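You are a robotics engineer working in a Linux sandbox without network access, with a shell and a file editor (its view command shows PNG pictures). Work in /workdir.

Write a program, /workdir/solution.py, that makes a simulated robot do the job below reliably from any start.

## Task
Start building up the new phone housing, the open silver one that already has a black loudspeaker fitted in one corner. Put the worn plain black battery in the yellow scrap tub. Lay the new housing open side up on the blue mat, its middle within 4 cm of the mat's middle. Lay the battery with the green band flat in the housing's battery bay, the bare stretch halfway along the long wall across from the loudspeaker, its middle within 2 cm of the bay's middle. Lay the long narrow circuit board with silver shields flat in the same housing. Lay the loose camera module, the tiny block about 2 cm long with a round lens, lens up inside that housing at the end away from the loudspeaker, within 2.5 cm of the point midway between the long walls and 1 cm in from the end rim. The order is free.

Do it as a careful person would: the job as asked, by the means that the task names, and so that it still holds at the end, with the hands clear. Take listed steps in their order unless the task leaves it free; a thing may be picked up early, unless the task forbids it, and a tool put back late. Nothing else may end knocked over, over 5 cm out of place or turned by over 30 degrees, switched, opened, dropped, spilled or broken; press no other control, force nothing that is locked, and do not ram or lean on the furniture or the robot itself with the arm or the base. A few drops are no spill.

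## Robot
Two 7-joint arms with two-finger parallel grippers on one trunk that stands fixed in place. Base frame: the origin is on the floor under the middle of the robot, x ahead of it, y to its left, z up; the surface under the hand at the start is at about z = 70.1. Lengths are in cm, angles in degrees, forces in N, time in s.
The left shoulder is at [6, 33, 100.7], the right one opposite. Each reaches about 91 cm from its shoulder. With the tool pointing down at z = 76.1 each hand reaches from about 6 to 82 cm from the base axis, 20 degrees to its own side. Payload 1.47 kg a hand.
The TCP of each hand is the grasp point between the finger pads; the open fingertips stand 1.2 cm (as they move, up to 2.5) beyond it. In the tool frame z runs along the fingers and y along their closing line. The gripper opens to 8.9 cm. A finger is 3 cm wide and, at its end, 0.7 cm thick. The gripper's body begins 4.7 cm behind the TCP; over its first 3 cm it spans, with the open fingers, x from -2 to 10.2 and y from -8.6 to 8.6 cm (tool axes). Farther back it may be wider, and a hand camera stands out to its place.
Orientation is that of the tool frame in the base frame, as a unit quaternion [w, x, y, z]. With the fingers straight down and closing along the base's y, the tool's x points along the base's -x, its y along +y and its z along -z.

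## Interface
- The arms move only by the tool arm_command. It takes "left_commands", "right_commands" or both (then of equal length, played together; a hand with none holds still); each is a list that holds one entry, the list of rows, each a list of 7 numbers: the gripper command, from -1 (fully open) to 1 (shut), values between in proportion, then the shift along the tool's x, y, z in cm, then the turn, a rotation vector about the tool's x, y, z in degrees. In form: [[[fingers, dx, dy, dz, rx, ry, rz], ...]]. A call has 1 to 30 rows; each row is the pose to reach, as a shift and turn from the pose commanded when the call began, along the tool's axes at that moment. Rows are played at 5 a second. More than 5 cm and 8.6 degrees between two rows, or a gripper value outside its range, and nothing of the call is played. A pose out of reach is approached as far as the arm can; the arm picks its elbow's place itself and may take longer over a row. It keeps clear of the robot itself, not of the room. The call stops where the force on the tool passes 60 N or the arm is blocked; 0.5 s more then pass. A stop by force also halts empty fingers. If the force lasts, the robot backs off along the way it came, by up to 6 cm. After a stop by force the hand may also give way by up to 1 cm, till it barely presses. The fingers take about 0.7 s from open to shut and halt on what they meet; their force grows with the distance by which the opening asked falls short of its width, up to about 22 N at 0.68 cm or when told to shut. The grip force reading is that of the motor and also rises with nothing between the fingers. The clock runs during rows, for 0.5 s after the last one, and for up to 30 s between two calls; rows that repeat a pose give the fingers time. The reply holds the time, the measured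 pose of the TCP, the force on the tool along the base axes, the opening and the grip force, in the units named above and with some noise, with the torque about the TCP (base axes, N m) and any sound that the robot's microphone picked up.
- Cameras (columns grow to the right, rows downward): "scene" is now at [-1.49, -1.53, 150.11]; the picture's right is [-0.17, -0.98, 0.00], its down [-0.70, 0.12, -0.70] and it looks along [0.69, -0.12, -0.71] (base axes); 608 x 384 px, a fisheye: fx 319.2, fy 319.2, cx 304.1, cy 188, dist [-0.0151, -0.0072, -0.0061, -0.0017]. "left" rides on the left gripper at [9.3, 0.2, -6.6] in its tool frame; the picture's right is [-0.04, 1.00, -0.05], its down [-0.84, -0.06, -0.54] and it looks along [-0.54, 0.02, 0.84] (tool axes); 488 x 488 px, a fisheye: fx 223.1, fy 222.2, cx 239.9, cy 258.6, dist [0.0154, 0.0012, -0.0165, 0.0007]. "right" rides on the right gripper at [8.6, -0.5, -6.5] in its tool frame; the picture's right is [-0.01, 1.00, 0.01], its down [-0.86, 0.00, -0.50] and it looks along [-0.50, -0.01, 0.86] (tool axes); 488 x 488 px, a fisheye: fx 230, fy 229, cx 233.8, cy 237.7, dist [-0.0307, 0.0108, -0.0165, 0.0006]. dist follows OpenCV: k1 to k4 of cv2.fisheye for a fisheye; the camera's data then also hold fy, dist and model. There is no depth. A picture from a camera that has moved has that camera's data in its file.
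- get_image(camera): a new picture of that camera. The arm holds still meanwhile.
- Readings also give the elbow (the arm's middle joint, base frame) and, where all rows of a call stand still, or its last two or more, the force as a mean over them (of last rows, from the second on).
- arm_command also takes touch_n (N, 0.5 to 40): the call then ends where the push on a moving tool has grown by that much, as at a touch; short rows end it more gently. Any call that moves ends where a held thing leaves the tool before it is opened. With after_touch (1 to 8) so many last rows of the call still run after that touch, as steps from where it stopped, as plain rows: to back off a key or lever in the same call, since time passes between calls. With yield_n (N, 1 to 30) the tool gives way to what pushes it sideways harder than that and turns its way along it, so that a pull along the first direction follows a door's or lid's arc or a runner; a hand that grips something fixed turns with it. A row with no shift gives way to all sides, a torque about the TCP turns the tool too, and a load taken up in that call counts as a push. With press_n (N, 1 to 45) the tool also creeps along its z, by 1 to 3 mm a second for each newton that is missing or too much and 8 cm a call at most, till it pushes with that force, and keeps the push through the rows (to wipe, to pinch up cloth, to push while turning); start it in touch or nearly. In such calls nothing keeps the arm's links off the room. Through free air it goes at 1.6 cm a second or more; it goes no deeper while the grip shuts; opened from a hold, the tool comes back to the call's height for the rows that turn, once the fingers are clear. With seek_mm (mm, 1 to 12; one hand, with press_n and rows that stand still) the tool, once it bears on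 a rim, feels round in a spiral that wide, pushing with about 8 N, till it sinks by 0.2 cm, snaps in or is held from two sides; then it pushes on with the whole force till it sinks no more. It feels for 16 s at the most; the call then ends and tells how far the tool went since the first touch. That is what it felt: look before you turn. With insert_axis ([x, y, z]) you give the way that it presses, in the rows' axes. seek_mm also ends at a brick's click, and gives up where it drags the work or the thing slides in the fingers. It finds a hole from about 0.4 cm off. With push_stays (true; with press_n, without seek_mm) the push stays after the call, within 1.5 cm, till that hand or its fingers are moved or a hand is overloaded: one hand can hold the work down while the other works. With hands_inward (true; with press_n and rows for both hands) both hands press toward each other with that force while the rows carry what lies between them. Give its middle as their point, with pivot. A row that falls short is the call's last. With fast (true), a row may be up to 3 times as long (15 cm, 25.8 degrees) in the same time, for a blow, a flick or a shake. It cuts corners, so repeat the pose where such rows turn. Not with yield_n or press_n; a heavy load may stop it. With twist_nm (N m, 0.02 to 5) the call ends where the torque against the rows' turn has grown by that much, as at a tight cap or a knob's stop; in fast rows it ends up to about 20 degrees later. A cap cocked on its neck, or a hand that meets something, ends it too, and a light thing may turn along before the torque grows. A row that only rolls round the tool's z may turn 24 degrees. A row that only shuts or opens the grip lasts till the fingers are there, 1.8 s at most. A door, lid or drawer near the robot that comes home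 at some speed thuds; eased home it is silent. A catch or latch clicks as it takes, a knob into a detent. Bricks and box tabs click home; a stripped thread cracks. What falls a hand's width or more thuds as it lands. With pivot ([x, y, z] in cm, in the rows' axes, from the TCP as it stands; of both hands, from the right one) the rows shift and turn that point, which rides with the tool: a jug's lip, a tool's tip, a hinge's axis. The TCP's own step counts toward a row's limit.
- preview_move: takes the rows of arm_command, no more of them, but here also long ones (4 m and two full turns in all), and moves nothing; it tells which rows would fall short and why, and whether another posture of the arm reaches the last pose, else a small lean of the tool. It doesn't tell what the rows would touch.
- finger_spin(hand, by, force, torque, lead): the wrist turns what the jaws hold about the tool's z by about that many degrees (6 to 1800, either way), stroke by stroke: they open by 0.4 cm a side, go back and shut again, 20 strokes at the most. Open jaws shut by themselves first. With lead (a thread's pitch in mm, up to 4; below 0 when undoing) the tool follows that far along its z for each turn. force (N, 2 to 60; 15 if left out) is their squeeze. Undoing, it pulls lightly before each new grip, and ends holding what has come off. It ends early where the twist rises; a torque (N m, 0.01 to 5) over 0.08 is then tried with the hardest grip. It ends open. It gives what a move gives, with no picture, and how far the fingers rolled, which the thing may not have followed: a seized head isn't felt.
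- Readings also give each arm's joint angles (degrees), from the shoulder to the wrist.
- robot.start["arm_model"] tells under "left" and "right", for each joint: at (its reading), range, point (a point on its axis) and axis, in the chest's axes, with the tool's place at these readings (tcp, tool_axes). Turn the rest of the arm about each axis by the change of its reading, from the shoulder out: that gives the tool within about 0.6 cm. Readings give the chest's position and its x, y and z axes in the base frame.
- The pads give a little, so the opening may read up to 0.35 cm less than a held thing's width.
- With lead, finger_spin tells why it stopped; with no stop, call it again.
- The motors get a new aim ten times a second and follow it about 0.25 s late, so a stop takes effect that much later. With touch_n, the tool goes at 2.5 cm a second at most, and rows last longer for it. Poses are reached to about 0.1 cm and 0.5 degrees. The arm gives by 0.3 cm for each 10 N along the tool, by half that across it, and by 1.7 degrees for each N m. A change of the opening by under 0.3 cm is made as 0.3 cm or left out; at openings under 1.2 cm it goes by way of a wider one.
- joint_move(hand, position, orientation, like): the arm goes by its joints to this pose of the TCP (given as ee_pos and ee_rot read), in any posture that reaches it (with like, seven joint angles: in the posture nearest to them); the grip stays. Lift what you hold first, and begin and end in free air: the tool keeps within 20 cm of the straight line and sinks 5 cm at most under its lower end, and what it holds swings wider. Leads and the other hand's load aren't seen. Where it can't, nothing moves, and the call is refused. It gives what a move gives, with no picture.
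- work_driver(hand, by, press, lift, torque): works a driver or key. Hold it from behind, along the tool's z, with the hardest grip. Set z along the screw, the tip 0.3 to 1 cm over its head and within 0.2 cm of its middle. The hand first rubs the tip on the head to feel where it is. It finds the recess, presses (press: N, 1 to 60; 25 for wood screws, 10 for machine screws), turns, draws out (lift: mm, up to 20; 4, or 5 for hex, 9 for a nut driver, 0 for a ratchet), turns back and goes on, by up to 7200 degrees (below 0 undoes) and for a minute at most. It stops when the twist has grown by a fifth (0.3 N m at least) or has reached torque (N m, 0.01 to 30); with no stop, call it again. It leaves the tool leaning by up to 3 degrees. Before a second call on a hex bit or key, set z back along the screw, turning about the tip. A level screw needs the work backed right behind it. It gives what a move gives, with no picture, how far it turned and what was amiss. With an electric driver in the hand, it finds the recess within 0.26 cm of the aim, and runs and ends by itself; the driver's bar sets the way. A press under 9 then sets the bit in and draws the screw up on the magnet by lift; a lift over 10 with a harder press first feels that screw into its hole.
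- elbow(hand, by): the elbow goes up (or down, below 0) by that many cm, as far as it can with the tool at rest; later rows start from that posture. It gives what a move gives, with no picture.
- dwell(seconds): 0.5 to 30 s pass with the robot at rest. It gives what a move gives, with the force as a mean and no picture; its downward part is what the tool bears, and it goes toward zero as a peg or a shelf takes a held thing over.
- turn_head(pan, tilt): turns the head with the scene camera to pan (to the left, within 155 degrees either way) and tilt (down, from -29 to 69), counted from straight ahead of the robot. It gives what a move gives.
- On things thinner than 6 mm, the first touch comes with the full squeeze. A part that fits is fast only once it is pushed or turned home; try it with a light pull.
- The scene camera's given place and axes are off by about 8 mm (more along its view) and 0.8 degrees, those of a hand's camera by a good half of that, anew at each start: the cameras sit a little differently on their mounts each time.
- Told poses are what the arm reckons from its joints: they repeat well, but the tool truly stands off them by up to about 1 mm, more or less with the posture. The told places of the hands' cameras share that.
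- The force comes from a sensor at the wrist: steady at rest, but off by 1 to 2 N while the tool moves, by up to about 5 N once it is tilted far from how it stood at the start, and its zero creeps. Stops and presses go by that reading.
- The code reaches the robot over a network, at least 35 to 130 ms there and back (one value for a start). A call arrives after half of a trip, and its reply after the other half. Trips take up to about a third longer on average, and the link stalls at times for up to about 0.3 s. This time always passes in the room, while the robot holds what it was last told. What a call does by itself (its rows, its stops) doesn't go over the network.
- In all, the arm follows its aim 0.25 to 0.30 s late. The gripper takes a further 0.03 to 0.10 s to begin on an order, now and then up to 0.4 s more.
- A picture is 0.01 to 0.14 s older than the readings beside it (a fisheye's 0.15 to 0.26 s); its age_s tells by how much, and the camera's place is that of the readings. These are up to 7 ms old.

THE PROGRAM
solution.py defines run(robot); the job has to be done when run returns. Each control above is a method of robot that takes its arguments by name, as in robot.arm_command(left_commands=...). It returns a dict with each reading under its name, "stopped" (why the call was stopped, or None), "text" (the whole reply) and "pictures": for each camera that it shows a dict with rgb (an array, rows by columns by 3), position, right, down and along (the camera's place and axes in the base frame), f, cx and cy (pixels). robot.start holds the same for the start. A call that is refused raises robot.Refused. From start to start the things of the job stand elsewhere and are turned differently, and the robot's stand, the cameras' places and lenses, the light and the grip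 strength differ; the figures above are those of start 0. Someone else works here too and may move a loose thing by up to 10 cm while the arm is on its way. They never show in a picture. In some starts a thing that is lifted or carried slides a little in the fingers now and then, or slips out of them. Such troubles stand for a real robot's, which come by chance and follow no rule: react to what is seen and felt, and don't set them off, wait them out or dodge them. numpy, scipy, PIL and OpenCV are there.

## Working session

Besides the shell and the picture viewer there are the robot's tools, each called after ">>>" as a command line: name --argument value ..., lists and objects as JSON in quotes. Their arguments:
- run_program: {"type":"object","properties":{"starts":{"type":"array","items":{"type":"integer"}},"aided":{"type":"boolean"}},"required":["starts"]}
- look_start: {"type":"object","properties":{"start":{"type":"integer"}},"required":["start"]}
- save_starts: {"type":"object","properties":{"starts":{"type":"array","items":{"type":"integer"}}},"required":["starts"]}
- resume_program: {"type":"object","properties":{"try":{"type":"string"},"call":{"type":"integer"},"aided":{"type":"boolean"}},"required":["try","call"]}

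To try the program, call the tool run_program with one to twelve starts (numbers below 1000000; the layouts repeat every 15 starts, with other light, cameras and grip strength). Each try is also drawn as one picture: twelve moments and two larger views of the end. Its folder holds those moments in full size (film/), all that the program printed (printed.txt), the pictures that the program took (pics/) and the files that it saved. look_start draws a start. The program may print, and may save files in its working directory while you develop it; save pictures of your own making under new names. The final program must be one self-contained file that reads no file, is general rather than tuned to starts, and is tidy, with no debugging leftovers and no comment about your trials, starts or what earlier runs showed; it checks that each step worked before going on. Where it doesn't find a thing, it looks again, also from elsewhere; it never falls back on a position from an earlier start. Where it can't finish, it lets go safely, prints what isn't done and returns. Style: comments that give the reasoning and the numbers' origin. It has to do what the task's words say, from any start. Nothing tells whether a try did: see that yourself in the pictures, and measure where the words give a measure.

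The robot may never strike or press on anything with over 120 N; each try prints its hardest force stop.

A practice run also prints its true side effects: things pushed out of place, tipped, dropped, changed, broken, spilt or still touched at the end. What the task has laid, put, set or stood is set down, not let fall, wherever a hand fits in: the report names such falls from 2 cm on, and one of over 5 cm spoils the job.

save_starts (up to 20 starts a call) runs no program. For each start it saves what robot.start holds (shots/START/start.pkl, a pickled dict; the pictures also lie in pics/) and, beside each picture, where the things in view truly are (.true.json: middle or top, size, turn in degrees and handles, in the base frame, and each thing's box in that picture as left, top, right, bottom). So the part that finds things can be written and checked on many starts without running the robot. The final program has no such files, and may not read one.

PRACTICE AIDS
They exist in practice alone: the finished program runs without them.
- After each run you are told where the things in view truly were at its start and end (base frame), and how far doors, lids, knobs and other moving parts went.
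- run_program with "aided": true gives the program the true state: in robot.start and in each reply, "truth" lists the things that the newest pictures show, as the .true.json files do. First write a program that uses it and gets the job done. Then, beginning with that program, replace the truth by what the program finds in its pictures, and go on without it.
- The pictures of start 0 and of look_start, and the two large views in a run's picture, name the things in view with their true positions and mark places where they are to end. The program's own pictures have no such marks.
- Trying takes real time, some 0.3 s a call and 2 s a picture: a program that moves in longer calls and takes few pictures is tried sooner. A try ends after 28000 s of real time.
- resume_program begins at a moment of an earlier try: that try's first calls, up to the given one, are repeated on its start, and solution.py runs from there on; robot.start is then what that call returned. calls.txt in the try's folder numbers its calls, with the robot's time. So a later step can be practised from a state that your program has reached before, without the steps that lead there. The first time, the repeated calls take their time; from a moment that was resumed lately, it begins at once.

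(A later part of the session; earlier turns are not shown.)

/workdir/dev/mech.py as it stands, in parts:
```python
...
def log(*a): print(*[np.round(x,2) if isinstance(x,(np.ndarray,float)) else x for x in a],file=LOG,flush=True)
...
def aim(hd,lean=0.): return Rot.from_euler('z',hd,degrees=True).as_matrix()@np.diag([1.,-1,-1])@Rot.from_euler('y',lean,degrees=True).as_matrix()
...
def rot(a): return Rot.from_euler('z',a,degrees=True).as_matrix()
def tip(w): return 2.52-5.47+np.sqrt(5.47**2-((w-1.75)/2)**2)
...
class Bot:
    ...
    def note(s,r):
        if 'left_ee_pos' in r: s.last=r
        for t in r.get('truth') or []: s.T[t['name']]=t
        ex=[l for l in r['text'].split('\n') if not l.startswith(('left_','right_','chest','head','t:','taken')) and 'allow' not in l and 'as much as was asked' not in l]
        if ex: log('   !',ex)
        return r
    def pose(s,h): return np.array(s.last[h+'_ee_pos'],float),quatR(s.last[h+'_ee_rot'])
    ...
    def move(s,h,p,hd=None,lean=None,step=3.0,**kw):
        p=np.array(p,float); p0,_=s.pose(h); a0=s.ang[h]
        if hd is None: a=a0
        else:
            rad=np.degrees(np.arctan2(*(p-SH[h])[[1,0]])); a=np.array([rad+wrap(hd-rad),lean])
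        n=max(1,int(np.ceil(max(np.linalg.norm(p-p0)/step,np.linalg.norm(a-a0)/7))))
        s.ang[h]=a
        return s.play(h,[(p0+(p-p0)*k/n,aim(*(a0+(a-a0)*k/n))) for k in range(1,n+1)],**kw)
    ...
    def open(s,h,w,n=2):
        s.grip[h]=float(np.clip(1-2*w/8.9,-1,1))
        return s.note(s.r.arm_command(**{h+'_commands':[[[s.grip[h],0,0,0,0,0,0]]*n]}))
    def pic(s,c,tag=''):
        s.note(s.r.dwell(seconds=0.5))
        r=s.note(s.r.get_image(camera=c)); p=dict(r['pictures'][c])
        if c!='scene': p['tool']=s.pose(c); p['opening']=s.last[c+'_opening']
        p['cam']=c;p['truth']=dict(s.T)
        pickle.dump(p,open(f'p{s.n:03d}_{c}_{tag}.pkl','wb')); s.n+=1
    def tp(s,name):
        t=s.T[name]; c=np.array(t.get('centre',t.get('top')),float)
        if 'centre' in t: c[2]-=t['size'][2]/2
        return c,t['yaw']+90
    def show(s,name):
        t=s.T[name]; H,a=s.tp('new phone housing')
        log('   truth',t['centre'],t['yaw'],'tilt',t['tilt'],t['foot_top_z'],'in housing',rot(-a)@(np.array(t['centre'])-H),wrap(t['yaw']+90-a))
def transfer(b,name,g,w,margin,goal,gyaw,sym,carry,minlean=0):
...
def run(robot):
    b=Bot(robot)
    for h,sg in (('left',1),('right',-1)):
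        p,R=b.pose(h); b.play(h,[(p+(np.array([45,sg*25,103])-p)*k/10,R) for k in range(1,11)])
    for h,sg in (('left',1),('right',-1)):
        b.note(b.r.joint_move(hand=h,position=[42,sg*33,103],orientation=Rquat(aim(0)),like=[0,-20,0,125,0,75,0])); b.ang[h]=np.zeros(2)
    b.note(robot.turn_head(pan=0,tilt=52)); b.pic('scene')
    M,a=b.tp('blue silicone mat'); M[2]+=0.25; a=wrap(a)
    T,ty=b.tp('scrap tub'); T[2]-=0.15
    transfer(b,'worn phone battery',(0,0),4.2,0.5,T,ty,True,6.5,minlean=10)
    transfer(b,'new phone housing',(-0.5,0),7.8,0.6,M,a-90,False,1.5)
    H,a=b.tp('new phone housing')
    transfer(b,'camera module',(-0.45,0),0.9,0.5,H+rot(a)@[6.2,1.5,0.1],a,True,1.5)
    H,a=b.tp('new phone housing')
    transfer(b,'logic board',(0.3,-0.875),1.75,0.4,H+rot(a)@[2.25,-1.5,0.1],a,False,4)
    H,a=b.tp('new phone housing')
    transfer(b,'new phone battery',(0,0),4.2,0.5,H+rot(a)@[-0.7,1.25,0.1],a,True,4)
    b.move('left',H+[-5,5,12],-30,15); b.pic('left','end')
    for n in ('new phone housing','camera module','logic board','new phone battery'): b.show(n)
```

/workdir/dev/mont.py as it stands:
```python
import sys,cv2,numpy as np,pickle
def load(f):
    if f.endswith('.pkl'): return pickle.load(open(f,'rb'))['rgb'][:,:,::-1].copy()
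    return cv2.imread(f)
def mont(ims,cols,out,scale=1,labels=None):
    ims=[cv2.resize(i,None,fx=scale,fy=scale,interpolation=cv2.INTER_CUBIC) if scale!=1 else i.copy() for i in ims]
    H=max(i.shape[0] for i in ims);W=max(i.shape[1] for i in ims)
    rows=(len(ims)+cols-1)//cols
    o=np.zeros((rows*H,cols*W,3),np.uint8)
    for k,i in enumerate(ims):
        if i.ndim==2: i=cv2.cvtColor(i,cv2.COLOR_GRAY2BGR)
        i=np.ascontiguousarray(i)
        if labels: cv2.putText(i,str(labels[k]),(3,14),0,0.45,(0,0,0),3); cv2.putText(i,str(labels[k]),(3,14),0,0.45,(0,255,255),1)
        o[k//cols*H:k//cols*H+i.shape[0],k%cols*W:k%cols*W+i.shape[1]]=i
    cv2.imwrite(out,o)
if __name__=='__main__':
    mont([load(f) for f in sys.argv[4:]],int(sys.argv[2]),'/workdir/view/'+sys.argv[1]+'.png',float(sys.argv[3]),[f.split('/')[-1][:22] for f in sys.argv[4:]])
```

>>> run_program --starts '[0,8]' --aided true

```text
start 0: the program ran to its end; ended at 224 s after 153 calls; force stops 0; side effects: scrap tub was pushed out of place; picture: runs/007_start0/film.png
truly, at the start (base frame, cm): worn phone battery middle [57.0, 2.7, 70.5], turned 107.0 degrees; scrap tub top [87.9, -29.2, 70.5], turned -76.0 degrees; new phone housing middle [46.5, 32.6, 73.5], turned -79.0 degrees; blue silicone mat middle [53.7, 14.6, 70.3], turned -87.0 degrees; new phone battery middle [83.0, -17.5, 70.2], turned -79.0 degrees; new housing battery bay top [45.6, 33.7, 73.3], turned -79.0 degrees; logic board middle [79.4, 20.0, 70.2], turned 125.0 degrees; camera module middle [65.5, 23.1, 70.6], turned 130.0 degrees; new housing bracket seat top [53.1, 34.2, 73.3], turned -79.0 degrees; tool case lid middle [47.7, 32.0, 73.0], turned to -0.0 degrees (shut 0.0, open 178.0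); bamboo probe stick middle [51.5, 29.6, 70.8], turned 101.0 degrees; small red and white brush middle [51.7, 28.9, 70.9], turned 99.0 degrees; faceted silver screwdriver middle [48.6, 31.0, 71.1], turned -75.0 degrees; clear tool case middle [47.7, 32.1, 71.4], turned -81.0 degrees; cracked loudspeaker middle [41.7, 29.3, 73.4], turned -79.0 degrees; new loudspeaker middle [64.7, 30.4, 70.5], turned 3.0 degrees
truly, at the end (base frame, cm): worn phone battery middle [77.1, -4.3, 70.7], turned 103.0 degrees; scrap tub top [76.5, -6.2, 70.5], turned -77.0 degrees; new phone housing middle [54.1, 14.6, 70.7], turned -178.0 degrees; blue silicone mat middle [53.4, 14.6, 70.3], turned -88.0 degrees; new phone battery middle [83.0, -17.5, 70.2], turned -79.0 degrees; new housing battery bay top [55.4, 15.3, 70.4], turned -178.0 degrees; logic board middle [79.4, 20.0, 70.2], turned 125.0 degrees; camera module middle [55.8, 8.1, 70.9], turned 2.0 degrees; new housing bracket seat top [54.7, 7.9, 70.4], turned -178.0 degrees; cracked loudspeaker middle [51.6, 19.9, 70.6], turned -178.0 degrees; brass screwdriver with a black ring middle [42.3, 17.7, 70.9], turned -17.0 degrees; new charging board middle [54.9, 21.7, 70.6], turned -178.0 degrees; small red and white brush middle [51.7, 28.5, 70.9], turned 99.0 degrees; bamboo probe stick middle [51.5, 29.2, 70.8], turned -81.0 degrees; tool case lid middle [47.6, 32.1, 73.0], turned to -0.0 degrees (shut 0.0, open 178.0); faceted silver screwdriver middle [48.6, 31.0, 71.1], turned -75.0 degrees
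truly, parts that move: tool case lid turns from 0 (shut) to 178 (open) degrees: -0 at the start, -0 to -0 on the way, -0 at the end; blue ringed driver swivel cap turns from 0 (shut) to 360 (open) degrees: 0 at the start, 0 to 0 on the way, 0 at the end; tweezer leg turns from 0 (shut) to 3 (open) degrees: -0 at the start, -0 to -0 on the way, -0 at the end; faceted driver swivel cap turns from 0 (shut) to 360 (open) degrees: 0 at the start, 0 to 0 on the way, -0 at the end; black ringed driver swivel cap turns from 0 (shut) to 360 (open) degrees: -0 at the start, -0 to 2.1 on the way, 2.1 at the end; extractor rotor turns from 0 (shut) to 360 (open) degrees: -0 at the start, -0 to -0 on the way, -0 at the end; extractor power key slides from 0 (shut) to 2 (open) mm: -0 at the start, -0 to -0 on the way, -0 at the end; clear drawer slides from -42 (shut) to 130 (open) mm: 0 at the start, 0 to 0 on the way, 0 at the end

start 8: the program crashed; ended at 79 s after 51 calls; force stops 0; side effects: housing new is still touched; picture: runs/007_start8/film.png
truly, at the start (base frame, cm): worn phone battery middle [44.2, 1.9, 71.4], turned 91.0 degrees; scrap tub top [63.8, -28.8, 71.4], turned -44.0 degrees; new phone housing middle [36.8, 30.1, 74.3], turned -84.0 degrees; blue silicone mat middle [41.4, 14.4, 71.2], turned -90.0 degrees; new phone battery middle [85.7, -7.3, 71.1], turned -63.0 degrees; new housing battery bay top [36.1, 31.3, 74.0], turned -84.0 degrees; logic board middle [64.1, -1.9, 71.1], turned 54.0 degrees; camera module middle [53.4, 22.7, 71.5], turned 114.0 degrees; new housing bracket seat top [43.5, 31.2, 74.0], turned -84.0 degrees; brass screwdriver with a blue ring middle [39.7, -4.0, 71.9], turned -76.0 degrees; tool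 case lid middle [38.0, 29.5, 73.8], turned to -0.0 degrees (shut 0.0, open 178.0); cable bracket middle [53.3, 1.6, 71.3], turned -77.0 degrees; blue ringed driver swivel cap middle [33.7, -5.5, 71.9], turned to 0.0 degrees (shut 0.0, open 360.0); tweezer leg middle [31.9, -7.1, 71.8], turned to -0.0 degrees (shut 0.0, open 3.0); bamboo probe stick middle [41.5, 26.6, 71.6], turned 96.0 degrees; small red and white brush middle [41.7, 25.9, 71.8], turned 95.0 degrees
truly, at the end (base frame, cm): worn phone battery middle [63.8, -28.7, 71.5], turned 136.0 degrees; scrap tub top [63.8, -28.7, 71.4], turned -44.0 degrees; new phone housing middle [39.1, 23.0, 74.2], turned -128.0 degrees; blue silicone mat middle [41.4, 14.4, 71.2], turned -90.0 degrees; new phone battery middle [85.7, -7.3, 71.1], turned -63.0 degrees; new housing battery bay top [39.4, 24.4, 74.0], turned -128.0 degrees; logic board middle [64.1, -1.9, 71.1], turned 54.0 degrees; camera module middle [53.4, 22.7, 71.5], turned 114.0 degrees; new housing bracket seat top [44.7, 19.1, 73.8], turned -128.0 degrees; cracked loudspeaker middle [33.5, 24.4, 74.2], turned -128.0 degrees; small red and white brush middle [41.7, 25.9, 71.8], turned 95.0 degrees; bamboo probe stick middle [41.5, 26.6, 71.7], turned 96.0 degrees; tool case lid middle [38.0, 29.5, 73.8], turned to -0.0 degrees (shut 0.0, open 178.0); new charging board middle [34.2, 28.1, 74.4], turned -128.0 degrees; clear tool case middle [38.0, 29.6, 72.2], turned -86.0 degrees; teal screwdriver middle [39.9, 30.3, 71.9], turned -75.0 degrees
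truly, parts that move: tool case lid turns from 0 (shut) to 178 (open) degrees: -0 at the start, -0 to -0 on the way, -0 at the end; blue ringed driver swivel cap turns from 0 (shut) to 360 (open) degrees: 0 at the start, 0 to 0 on the way, 0 at the end; tweezer leg turns from 0 (shut) to 3 (open) degrees: -0 at the start, -0 to -0 on the way, -0 at the end; black ringed driver swivel cap turns from 0 (shut) to 360 (open) degrees: -0 at the start, -0 to -0 on the way, 0 at the end; extractor rotor turns from 0 (shut) to 360 (open) degrees: -0 at the start, -0 to -0 on the way, -0 at the end; spray bottle trigger turns from 0 (shut) to 20 (open) degrees: -0 at the start, -0 to -0 on the way, -0 at the end; clear drawer slides from -42 (shut) to 130 (open) mm: 0 at the start, 0 to 0 on the way, 0 at the end
Traceback (most recent call last):
  File "solution.py", line 113, in run
    transfer(b,'new phone housing',(-0.5,0),7.8,0.6,M,a-90,False,1.5)
    ~~~~~~~~^^^^^^^^^^^^^^^^^^^^^^^^^^^^^^^^^^^^^^^^^^^^^^^^^^^^^^^^^
  File "solution.py", line 95, in transfer
    if carry<6: up=p+1.3*Z; b.move(h,up)
                            ~~~~~~^^^^^^
  File "solution.py", line 44, in move
    return s.play(h,[(p0+(p-p0)*k/n,aim(*(a0+(a-a0)*k/n))) for k in range(1,n+1)],**kw)
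           ~~~~~~^^^^^^^^^^^^^^^^^^^^^^^^^^^^^^^^^^^^^^^^^^^^^^^^^^^^^^^^^^^^^^^^^^^^^^
  File "solution.py", line 34, in play
    r=s.note(s.r.arm_command(**{h+'_commands':[rows]},**kw))
             ~~~~~~~~~~~~~~~^^^^^^^^^^^^^^^^^^^^^^^^^^^^^^^
Refused: row 1 steps farther than a row can; nothing moved
```

```bash
cd /workdir; cut -c1-200 runs/007_start0/log.txt; for s in 8; do echo == $s; grep -v -e fine -e raised -e lifted -e opened runs/007_start$s/log.txt | cut -c1-200; done
```

```text
worn phone battery (np.float64(36.423949682973365), 'right', 180, 180, 30, array([0, 0, 0]))
   fine [[0.07, -0.04, 0.06, 0.15], [-0.1, -0.03, -0.08, 0.2], [0.04, 0.0, 0.02, 0.15]]
   touch [ 0.05 -0.03 -0.05] [0.0, 0.5, 0.4] [-0.04, -0.03, -0.02] 5.2
   raised [-0.13 -0.02  0.07] [-0.7, 0.1, -0.5]
   shut 4.22 21.4 [-0.3, 0.4, -0.1] [-0.09 -0.02  0.12]
   lifted 4.22 [-0.3, -0.3, -0.9]
   truth [57.1, 2.8, 76.9] 107.0 tilt 1 [76.7, 77.1] in housing [  4.72 -31.28   3.75] -174.0
   fine [[0.02, 0.01, -0.03, 0.19], [0.01, 0.06, 0.06, 0.34], [-0.08, -0.07, -0.04, 0.32]]
   truth [87.9, -29.2, 76.9] 103.0 tilt 0 [76.7, 77.1] in housing [ 28.85 -68.56   3.75] -178.0
   set [ 0.05 -0.12  0.33] [0.2, 0.5, 0.6] [-0.08, 0.02, -0.01] 4.22
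   truth [88.0, -29.2, 70.9] 103.0 tilt 0 [70.7, 71.1] in housing [ 28.95 -68.58  -2.25] -178.0
   opened 4.28 [0.5, 0.1, 2.2]
   truth [88.0, -29.2, 79.0] 104.0 tilt 0 [78.9, 79.2] in housing [ 28.95 -68.58   5.85] -177.0
   ! ['the right forearm leant on something, up to 11 N']
   ! ['the right forearm leant on something, up to 10 N']
new phone housing (np.float64(6.401939139838834), 'left', 0, 0, 0, array([-0.5,  0. ,  0. ]))
   fine [[0.02, -0.01, -0.01, 0.29], [-0.07, 0.04, -0.0, 0.22], [0.04, 0.02, 0.01, 0.22]]
   touch [0.05 0.01 0.11] [0.6, -0.2, 0.9] [-0.03, 0.05, -0.01] 8.87
   raised [-0.03  0.    0.45] [0.5, 0.2, -0.4]
   shut 7.79 22.0 [0.0, 0.3, 1.9] [0.02 0.01 0.49]
   lifted 7.79 [0.2, 0.1, -0.7]
   truth [46.4, 32.6, 74.3] -79.0 tilt 2 [73.8, 74.9] in housing [0.   0.   0.35] 0.0
   fine [[-0.02, 0.07, 0.06, 0.18], [-0.06, -0.01, -0.11, 0.14], [0.05, -0.09, 0.14, 0.66]]
   truth [53.8, 14.7, 71.9] -177.0 tilt 1 [71.3, 72.5] in housing [0.   0.   0.35] 0.0
   set [0.02 0.   0.34] [0.1, 0.0, -0.4] [0.0, 0.05, 0.01] 7.79
   truth [53.8, 14.7, 70.8] -177.0 tilt 2 [70.3, 71.3] in housing [0.   0.   0.35] 0.0
   opened 8.33 [0.3, 0.2, -0.6]
   truth [53.7, 14.7, 70.7] -177.0 tilt 0 [70.3, 71.0] in housing [0.   0.   0.35] 0.0
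camera module (np.float64(8.701136154752579), 'left', 180, 180, 0, array([-0.45,  0.  ,  0.  ]))
   fine [[0.02, 0.05, 0.07, 0.29], [-0.04, -0.06, -0.02, 0.27], [0.08, 0.02, -0.02, 0.26]]
   touch [-0.01 -0.01  0.24] [0.5, 0.1, 0.1] [-0.01, 0.07, 0.0] 1.87
   raised [ 0.   -0.01  0.  ] [0.5, 0.3, 0.0]
   shut 0.92 22.2 [0.3, 0.4, -0.3] [-0.02  0.    0.01]
   lifted 0.92 [0.5, 0.2, -0.6]
   truth [65.5, 23.1, 71.8] 130.0 tilt 0 [71.5, 72.1] in housing [-7.77 12.22  1.45] -53.0
   fine [[0.0, -0.02, -0.04, 0.47], [-0.01, 0.01, 0.1, 0.23], [-0.02, 0.0, -0.02, 0.34]]
   truth [55.6, 8.6, 71.8] 3.0 tilt 0 [71.5, 72.0] in housing [6.19 1.58 1.45] -180.0
   set [0.03 0.   0.56] [0.7, 0.1, 0.4] [-0.05, 0.07, 0.0] 0.92
   truth [55.6, 8.6, 71.0] 3.0 tilt 1 [70.8, 71.3] in housing [6.19 1.58 0.65] -180.0
   opened 1.36 [0.6, 0.1, 0.2]
   truth [55.8, 8.4, 70.9] 4.0 tilt 11 [70.4, 71.4] in housing [6.42 1.46 0.55] -180.0
logic board (np.float64(20.844670739754473), 'left', 180, 0, 10, array([ 0.3  , -0.875,  0.   ]))
   fine [[-0.07, 0.04, -0.03, 0.39], [-0.0, -0.01, 0.01, 0.3], [0.03, 0.06, 0.09, 0.53]]
   touch [-0.01  0.03  0.29] [-0.2, 0.1, 0.6] [0.0, 0.04, 0.0] 2.55
   raised [-0.01 -0.01  0.02] [0.4, 0.2, 0.3]
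   shut 0.88 0.1 [0.0, -0.1, -0.7] [-0.02 -0.01  0.01]
   lifted 0.88 [0.4, -0.1, -0.4]
   truth [79.4, 20.0, 70.2] 125.0 tilt 0 [70.1, 70.3] in housing [-3.51 25.81 -0.15] -59.0
   fine [[-0.01, -0.04, 0.02, 0.12], [-0.04, -0.03, 0.03, 0.22], [0.07, -0.01, -0.1, 0.12]]
   truth [79.4, 20.0, 70.2] 125.0 tilt 0 [70.1, 70.3] in housing [-3.51 25.81 -0.15] -59.0
   set [ 0.05  0.   -0.04] [0.3, 0.4, 0.3] [-0.04, 0.03, 0.01] 0.88
   truth [79.4, 20.0, 70.2] 125.0 tilt 0 [70.1, 70.3] in housing [-3.51 25.81 -0.15] -59.0
   opened 2.21 [0.6, 0.7, 0.1]
   truth [79.4, 20.0, 70.2] 125.0 tilt 0 [70.1, 70.3] in housing [-4.49 26.07 -0.15] -57.0
new phone battery (np.float64(27.572309589406863), 'right', 0, 180, 20, array([0, 0, 0]))
   fine [[0.01, -0.07, 0.08, 0.41], [-0.01, 0.04, 0.03, 0.38], [0.01, -0.07, -0.04, 0.43]]
   touch [ 0.11 -0.02  1.89] [-0.3, 0.3, 0.1] [-0.05, -0.02, -0.01] 4.28
   raised [-0.16  0.02  0.14] [0.0, 0.2, -1.2]
   shut 3.4 0.1 [0.0, -0.1, -0.2] [-0.17  0.01  0.24]
   lifted 3.4 [0.0, 0.3, -0.4]
   truth [83.0, -17.5, 70.2] -79.0 tilt 0 [70.1, 70.4] in housing [33.11 28.36 -0.15] 99.0
   fine [[0.0, -0.04, 0.06, 0.31], [0.0, -0.0, -0.14, 0.57], [-0.03, -0.0, 0.12, 0.52]]
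   truth [83.0, -17.5, 70.2] -79.0 tilt 0 [70.1, 70.4] in housing [33.12 28.56 -0.15] 99.0
   set [ 0.01 -0.01 -0.01] [0.0, 0.1, 0.2] [0.0, 0.02, 0.01] 3.4
   truth [83.0, -17.5, 70.2] -79.0 tilt 0 [70.1, 70.4] in housing [33.11 28.36 -0.15] 99.0
   opened 4.73 [-0.1, 0.1, -0.2]
   truth [83.0, -17.5, 70.2] -79.0 tilt 0 [70.1, 70.4] in housing [33.09 27.76 -0.15] 99.0
   truth [54.1, 14.6, 70.7] -178.0 tilt 0 [70.3, 71.0] in housing [0.   0.   0.35] 0.0
   truth [55.8, 8.1, 70.9] 2.0 tilt 9 [70.4, 71.3] in housing [6.56 1.47 0.55] -180.0
   truth [79.4, 20.0, 70.2] 125.0 tilt 0 [70.1, 70.3] in housing [-4.51 25.47 -0.15] -57.0
   truth [83.0, -17.5, 70.2] -79.0 tilt 0 [70.1, 70.4] in housing [33.09 27.76 -0.15] 99.0
== 8
worn phone battery (np.float64(17.218268854155134), 'right', 180, 180, 10, array([0, 0, 0]))
   touch [ 0.07 -0.01 -0.01] [0.0, -0.6, 1.3] [0.03, 0.0, 0.0] 5.2
   shut 4.21 27.9 [0.2, 0.0, 0.4] [-0.1   0.01  0.15]
   truth [44.2, 1.9, 77.7] 90.0 tilt 0 [77.5, 77.9] in housing [  4.41 -28.82   3.75] 174.0
   ! ['the right forearm leant on something, up to 15 N']
   ! ['the right forearm leant on something, up to 7 N']
   ! ['the right forearm leant on something, up to 4 N']
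   truth [63.8, -28.8, 77.6] 136.0 tilt 3 [77.2, 78.1] in housing [ 20.7  -61.4    3.65] -140.0
   set [-0.02 -0.01  0.26] [-0.2, 0.2, 0.5] [-0.05, -0.08, -0.01] 4.21
   truth [63.8, -28.8, 71.6] 136.0 tilt 0 [71.4, 71.7] in housing [ 20.7  -61.4   -2.35] -140.0
   truth [63.8, -28.7, 71.5] 136.0 tilt 0 [71.4, 71.7] in housing [ 20.71 -61.3   -2.45] -140.0
new phone housing (np.float64(5.241170002279789), 'left', 0, 0, 0, array([-0.5,  0. ,  0. ]))
   touch [ 0.03 -0.02  0.04] [-0.5, 0.6, 1.0] [-0.08, -0.06, 0.01] 8.88
   shut 7.8 27.4 [-0.1, 0.3, 0.3] [-0.01  0.    0.46]
   truth [36.7, 30.1, 75.3] -84.0 tilt 0 [74.9, 75.6] in housing [0.   0.   0.35] 0.0
   ! ['stopped in row 7 (left hand): the held thing left the tool; the commanded pose is now the measured one']
```

```bash
cd /workdir
python3 dev/mont.py a 3 1 runs/007_start8/film/0[3-8]*.png runs/007_start0/film/0[1-3]*.png; ls runs/007_start8/film
```

```text
00_0s.png
01_5s.png
02_16s.png
03_22s.png
04_29s.png
05_34s.png
06_46s.png
07_52s.png
08_58s.png
09_64s.png
10_79s.png
11_79s.png
```

View /workdir/view/a.png

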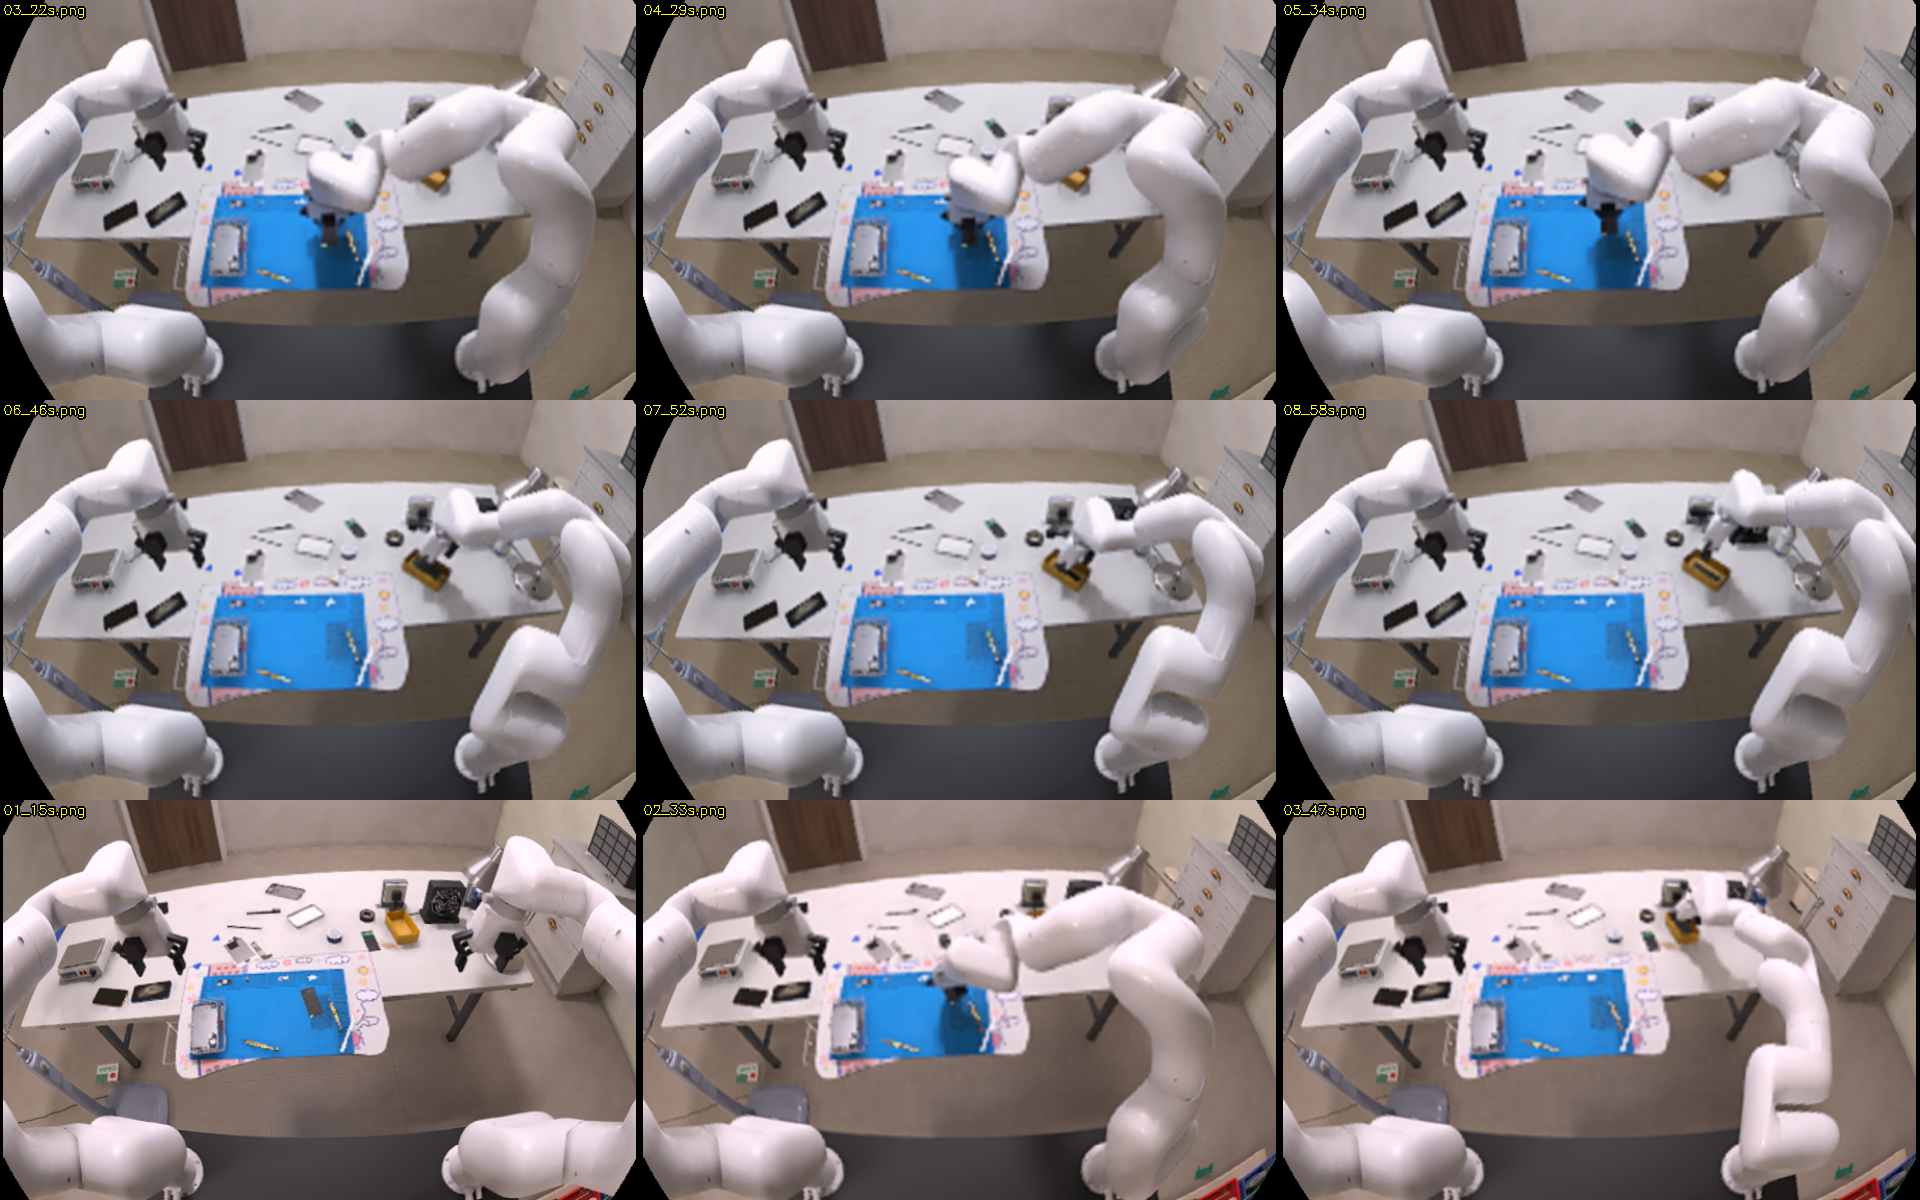

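```bash
cd /workdir; python3 - <<'E'
s=open('/workdir/dev/mech.py').read()
i=s.index("    T,ty=b.tp('scrap tub')")
s=s[:i]+'''
    b.move('right',[30,-20,90],20,0)
    b.note(robot.turn_head(pan=-30,tilt=40)); b.pic('scene','lamp')
    for p,hd in (([50,15,103],-75),([70,12,100],-90)):
        b.move('left',p,hd,100); b.pic('left','lamp')
    b.move('left',[42,33,103],0,0); b.move('right',[42,-33,103],0,0)
    b.move('left',[30,20,90],-20,0)
    b.note(robot.turn_head(pan=45,tilt=40)); b.pic('scene','fan')
    b.move('right',[50,-5,103],85,100); b.pic('right','fan')
    b.move('right',[42,-33,103],0,0);b.move('left',[42,33,103],0,0)
    b.note(robot.turn_head(pan=0,tilt=52))
    if abs(M[0]-53.7)>0.1: return
    transfer(b,'new phone housing',(-0.5,0),7.8,0.6,M,a-90,False,1.5)
    H,a=b.tp('new phone housing'); h='left'; b.open(h,0,4)
    def probe(u,v,hd):
        p=H+rot(a)@[u,v,0]-aim(a+hd,30)@[-1.5,0,tip(0)]
        b.move(h,p+1.3*Z,a+hd,30); r=b.move(h,p-0.3*Z,step=0.1,touch_n=2.5); q=b.pose(h)[0]
        log('P',u,v,hd,rot(-a)@(q-p)); b.move(h,p+1.3*Z)
    b.move(h,H+10*Z,a,30)
    for u,v in [(11,0),(0,0),(4,0),(6.0,2.3),(5.55,0.8),(6.3,-0.5),(6.6,0.6),(6.1,-2.6),(6.5,-2.6),(5.5,-2.6),(7.0,0.6),(7.3,0.6),(7.75,0),(-2.2,-2.6),(-2.75,-2.6),(-3.6,-2.6),(-5.5,-2.6),(-3.6,-0.8),(-3.6,-0.2),(-5.5,-0.2),(-6.0,1),(-6.6,1),(-6.6,2.6)]: probe(u,v,0)
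    for v in (2.8,3.0,3.2,3.4,3.6,3.75): probe(0,v,90)
    b.move(h,b.pose(h)[0]+8*Z); b.pic(h,'end'); b.show('new phone housing')
'''
open('/workdir/solution.py','w').write(s)
E
```

```text
(no output)
```

>>> run_program --starts '[0,8]' --aided true

```text
start 0: the program ran to its end; ended at 243 s after 149 calls; force stops 0; side effects: none; picture: runs/008_start0/film.png
truly, at the start (base frame, cm): worn phone battery middle [57.0, 2.7, 70.5], turned 107.0 degrees; scrap tub top [87.9, -29.2, 70.5], turned -76.0 degrees; new phone housing middle [46.5, 32.6, 73.5], turned -79.0 degrees; blue silicone mat middle [53.7, 14.6, 70.3], turned -87.0 degrees; new phone battery middle [83.0, -17.5, 70.2], turned -79.0 degrees; new housing battery bay top [45.6, 33.7, 73.3], turned -79.0 degrees; logic board middle [79.4, 20.0, 70.2], turned 125.0 degrees; camera module middle [65.5, 23.1, 70.6], turned 130.0 degrees; new housing bracket seat top [53.1, 34.2, 73.3], turned -79.0 degrees; tool case lid middle [47.7, 32.0, 73.0], turned to -0.0 degrees (shut 0.0, open 178.0); bamboo probe stick middle [51.5, 29.6, 70.8], turned 101.0 degrees; small red and white brush middle [51.7, 28.9, 70.9], turned 99.0 degrees; faceted silver screwdriver middle [48.6, 31.0, 71.1], turned -75.0 degrees; clear tool case middle [47.7, 32.1, 71.4], turned -81.0 degrees; cracked loudspeaker middle [41.7, 29.3, 73.4], turned -79.0 degrees; new loudspeaker middle [64.7, 30.4, 70.5], turned 3.0 degrees
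truly, at the end (base frame, cm): worn phone battery middle [57.0, 2.7, 70.5], turned 107.0 degrees; scrap tub top [87.9, -29.2, 70.5], turned -76.0 degrees; new phone housing middle [53.3, 14.7, 70.7], turned -179.0 degrees; blue silicone mat middle [53.7, 14.6, 70.3], turned -87.0 degrees; new phone battery middle [83.0, -17.5, 70.2], turned -79.0 degrees; new housing battery bay top [54.6, 15.4, 70.4], turned -179.0 degrees; logic board middle [79.4, 20.0, 70.2], turned 125.0 degrees; camera module middle [65.5, 23.1, 70.6], turned 130.0 degrees; new housing bracket seat top [53.8, 8.0, 70.4], turned -179.0 degrees; new charging board middle [54.2, 21.8, 70.6], turned -179.0 degrees; cracked loudspeaker middle [50.9, 20.0, 70.6], turned -179.0 degrees; vibration motor middle [66.0, 11.5, 70.5], turned -77.0 degrees; small red and white brush middle [51.8, 28.5, 70.9], turned 100.0 degrees; cable bracket middle [66.0, 2.3, 70.4], turned -75.0 degrees; brass screwdriver with a black ring middle [42.5, 17.6, 70.9], turned -16.0 degrees; bamboo probe stick middle [51.6, 29.2, 70.8], turned -81.0 degrees
truly, parts that move: tool case lid turns from 0 (shut) to 178 (open) degrees: -0 at the start, -0 to -0 on the way, -0 at the end; blue ringed driver swivel cap turns from 0 (shut) to 360 (open) degrees: 0 at the start, 0 to 0 on the way, 0 at the end; tweezer leg turns from 0 (shut) to 3 (open) degrees: -0 at the start, -0 to -0 on the way, -0 at the end; faceted driver swivel cap turns from 0 (shut) to 360 (open) degrees: 0 at the start, 0 to 0 on the way, 0 at the end; black ringed driver swivel cap turns from 0 (shut) to 360 (open) degrees: -0 at the start, -0 to -0 on the way, -0 at the end; clear drawer slides from -42 (shut) to 130 (open) mm: 0 at the start, 0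 to 0 on the way, 0 at the end

start 8: the program ran to its end; ended at 55 s after 29 calls; force stops 0; side effects: none; picture: runs/008_start8/film.png
truly, at the start (base frame, cm): worn phone battery middle [44.2, 1.9, 71.4], turned 91.0 degrees; scrap tub top [63.8, -28.8, 71.4], turned -44.0 degrees; new phone housing middle [36.8, 30.1, 74.3], turned -84.0 degrees; blue silicone mat middle [41.4, 14.4, 71.2], turned -90.0 degrees; new phone battery middle [85.7, -7.3, 71.1], turned -63.0 degrees; new housing battery bay top [36.1, 31.3, 74.0], turned -84.0 degrees; logic board middle [64.1, -1.9, 71.1], turned 54.0 degrees; camera module middle [53.4, 22.7, 71.5], turned 114.0 degrees; new housing bracket seat top [43.5, 31.2, 74.0], turned -84.0 degrees; brass screwdriver with a blue ring middle [39.7, -4.0, 71.9], turned -76.0 degrees; tool case lid middle [38.0, 29.5, 73.8], turned to -0.0 degrees (shut 0.0, open 178.0); cable bracket middle [53.3, 1.6, 71.3], turned -77.0 degrees; blue ringed driver swivel cap middle [33.7, -5.5, 71.9], turned to 0.0 degrees (shut 0.0, open 360.0); tweezer leg middle [31.9, -7.1, 71.8], turned to -0.0 degrees (shut 0.0, open 3.0); bamboo probe stick middle [41.5, 26.6, 71.6], turned 96.0 degrees; small red and white brush middle [41.7, 25.9, 71.8], turned 95.0 degrees
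truly, at the end (base frame, cm): worn phone battery middle [44.2, 1.9, 71.4], turned 91.0 degrees; scrap tub top [63.8, -28.8, 71.4], turned -44.0 degrees; new phone housing middle [36.8, 30.1, 74.3], turned -84.0 degrees; blue silicone mat middle [41.4, 14.4, 71.2], turned -90.0 degrees; new phone battery middle [85.7, -7.3, 71.1], turned -63.0 degrees; new housing battery bay top [36.1, 31.3, 74.0], turned -84.0 degrees; logic board middle [64.1, -1.9, 71.1], turned 54.0 degrees; camera module middle [53.4, 22.7, 71.5], turned 114.0 degrees; new housing bracket seat top [43.5, 31.2, 74.0], turned -84.0 degrees; tool case lid middle [38.0, 29.5, 73.8], turned to -0.0 degrees (shut 0.0, open 178.0); cracked loudspeaker middle [31.7, 27.2, 74.2], turned -84.0 degrees; teal screwdriver middle [39.9, 30.3, 71.9], turned -75.0 degrees; new charging board middle [29.7, 30.4, 74.2], turned -84.0 degrees; faceted silver screwdriver middle [38.8, 28.3, 71.9], turned -80.0 degrees; clear tool case middle [38.0, 29.6, 72.2], turned -86.0 degrees; small red and white brush middle [41.7, 25.9, 71.8], turned 95.0 degrees
truly, parts that move: tool case lid turns from 0 (shut) to 178 (open) degrees: -0 at the start, -0 to -0 on the way, -0 at the end; blue ringed driver swivel cap turns from 0 (shut) to 360 (open) degrees: 0 at the start, 0 to 0 on the way, 0 at the end; tweezer leg turns from 0 (shut) to 3 (open) degrees: -0 at the start, -0 to -0 on the way, -0 at the end; faceted driver swivel cap turns from 0 (shut) to 360 (open) degrees: -0 at the start, -0 to -0 on the way, -0 at the end; black ringed driver swivel cap turns from 0 (shut) to 360 (open) degrees: -0 at the start, -0 to -0 on the way, -0 at the end; clear drawer slides from -42 (shut) to 130 (open) mm: 0 at the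 start, 0 to 0 on the way, 0 at the end
```

```bash
cd /workdir; grep -e '^P' -e '!' -e truth runs/008_start0/log.txt | cut -c1-200; cat runs/008_start8/log.txt | cut -c1-200; python3 dev/mont.py a 4 0.8 runs/008_start0/p00[1-4]* runs/008_start8/p00[1-4]* runs/008_start[08]/p005*
```

```text
   truth [46.5, 32.7, 74.4] -79.0 tilt 1 [73.9, 74.9] in housing [0.   0.   0.35] 0.0
   truth [53.8, 14.6, 71.8] -177.0 tilt 1 [71.3, 72.3] in housing [0.   0.   0.35] 0.0
   truth [53.8, 14.6, 70.8] -177.0 tilt 1 [70.3, 71.2] in housing [0.   0.   0.35] 0.0
   truth [53.8, 14.6, 70.7] -177.0 tilt 0 [70.3, 71.0] in housing [0.   0.   0.35] 0.0
P 11 0 0 [ 0.05 -0.01  0.3 ]
P 0 0 0 [ 0.01 -0.    0.05]
P 4 0 0 [-0.07  0.01  0.03]
P 6.0 2.3 0 [-0.05  0.01  0.17]
P 5.55 0.8 0 [ 0.02 -0.    0.23]
P 6.3 -0.5 0 [0.01 0.02 0.22]
P 6.6 0.6 0 [-0.    0.03  0.06]
P 6.1 -2.6 0 [0.   0.07 0.05]
P 6.5 -2.6 0 [-0.01 -0.02  0.07]
P 5.5 -2.6 0 [0.04 0.02 0.06]
P 7.0 0.6 0 [0.03 0.06 0.23]
P 7.3 0.6 0 [ 0.06 -0.02  0.43]
P 7.75 0 0 [0.02 0.1  0.67]
P -2.2 -2.6 0 [0.02 0.07 0.07]
P -2.75 -2.6 0 [-0.01  0.05  0.05]
P -3.6 -2.6 0 [-0.    0.06  0.41]
P -5.5 -2.6 0 [ 0.02 -0.01  0.46]
P -3.6 -0.8 0 [0.04 0.03 0.06]
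P -3.6 -0.2 0 [0.06 0.02 0.06]
P -5.5 -0.2 0 [0.   0.06 0.07]
P -6.0 1 0 [-0.   -0.01  0.06]
P -6.6 1 0 [-0.01  0.06  0.21]
P -6.6 2.6 0 [0.02 0.07 0.41]
P 0 2.8 90 [ 0.05 -0.03  0.22]
P 0 3.0 90 [-0.08 -0.02  0.34]
P 0 3.2 90 [-0.01  0.08  0.52]
P 0 3.4 90 [0.05 0.1  0.66]
P 0 3.6 90 [0.05 0.01 0.64]
P 0 3.75 90 [ 0.03 -0.01  0.3 ]
   truth [53.3, 14.7, 70.7] -179.0 tilt 0 [70.3, 71.0] in housing [0.   0.   0.35] 0.0
```

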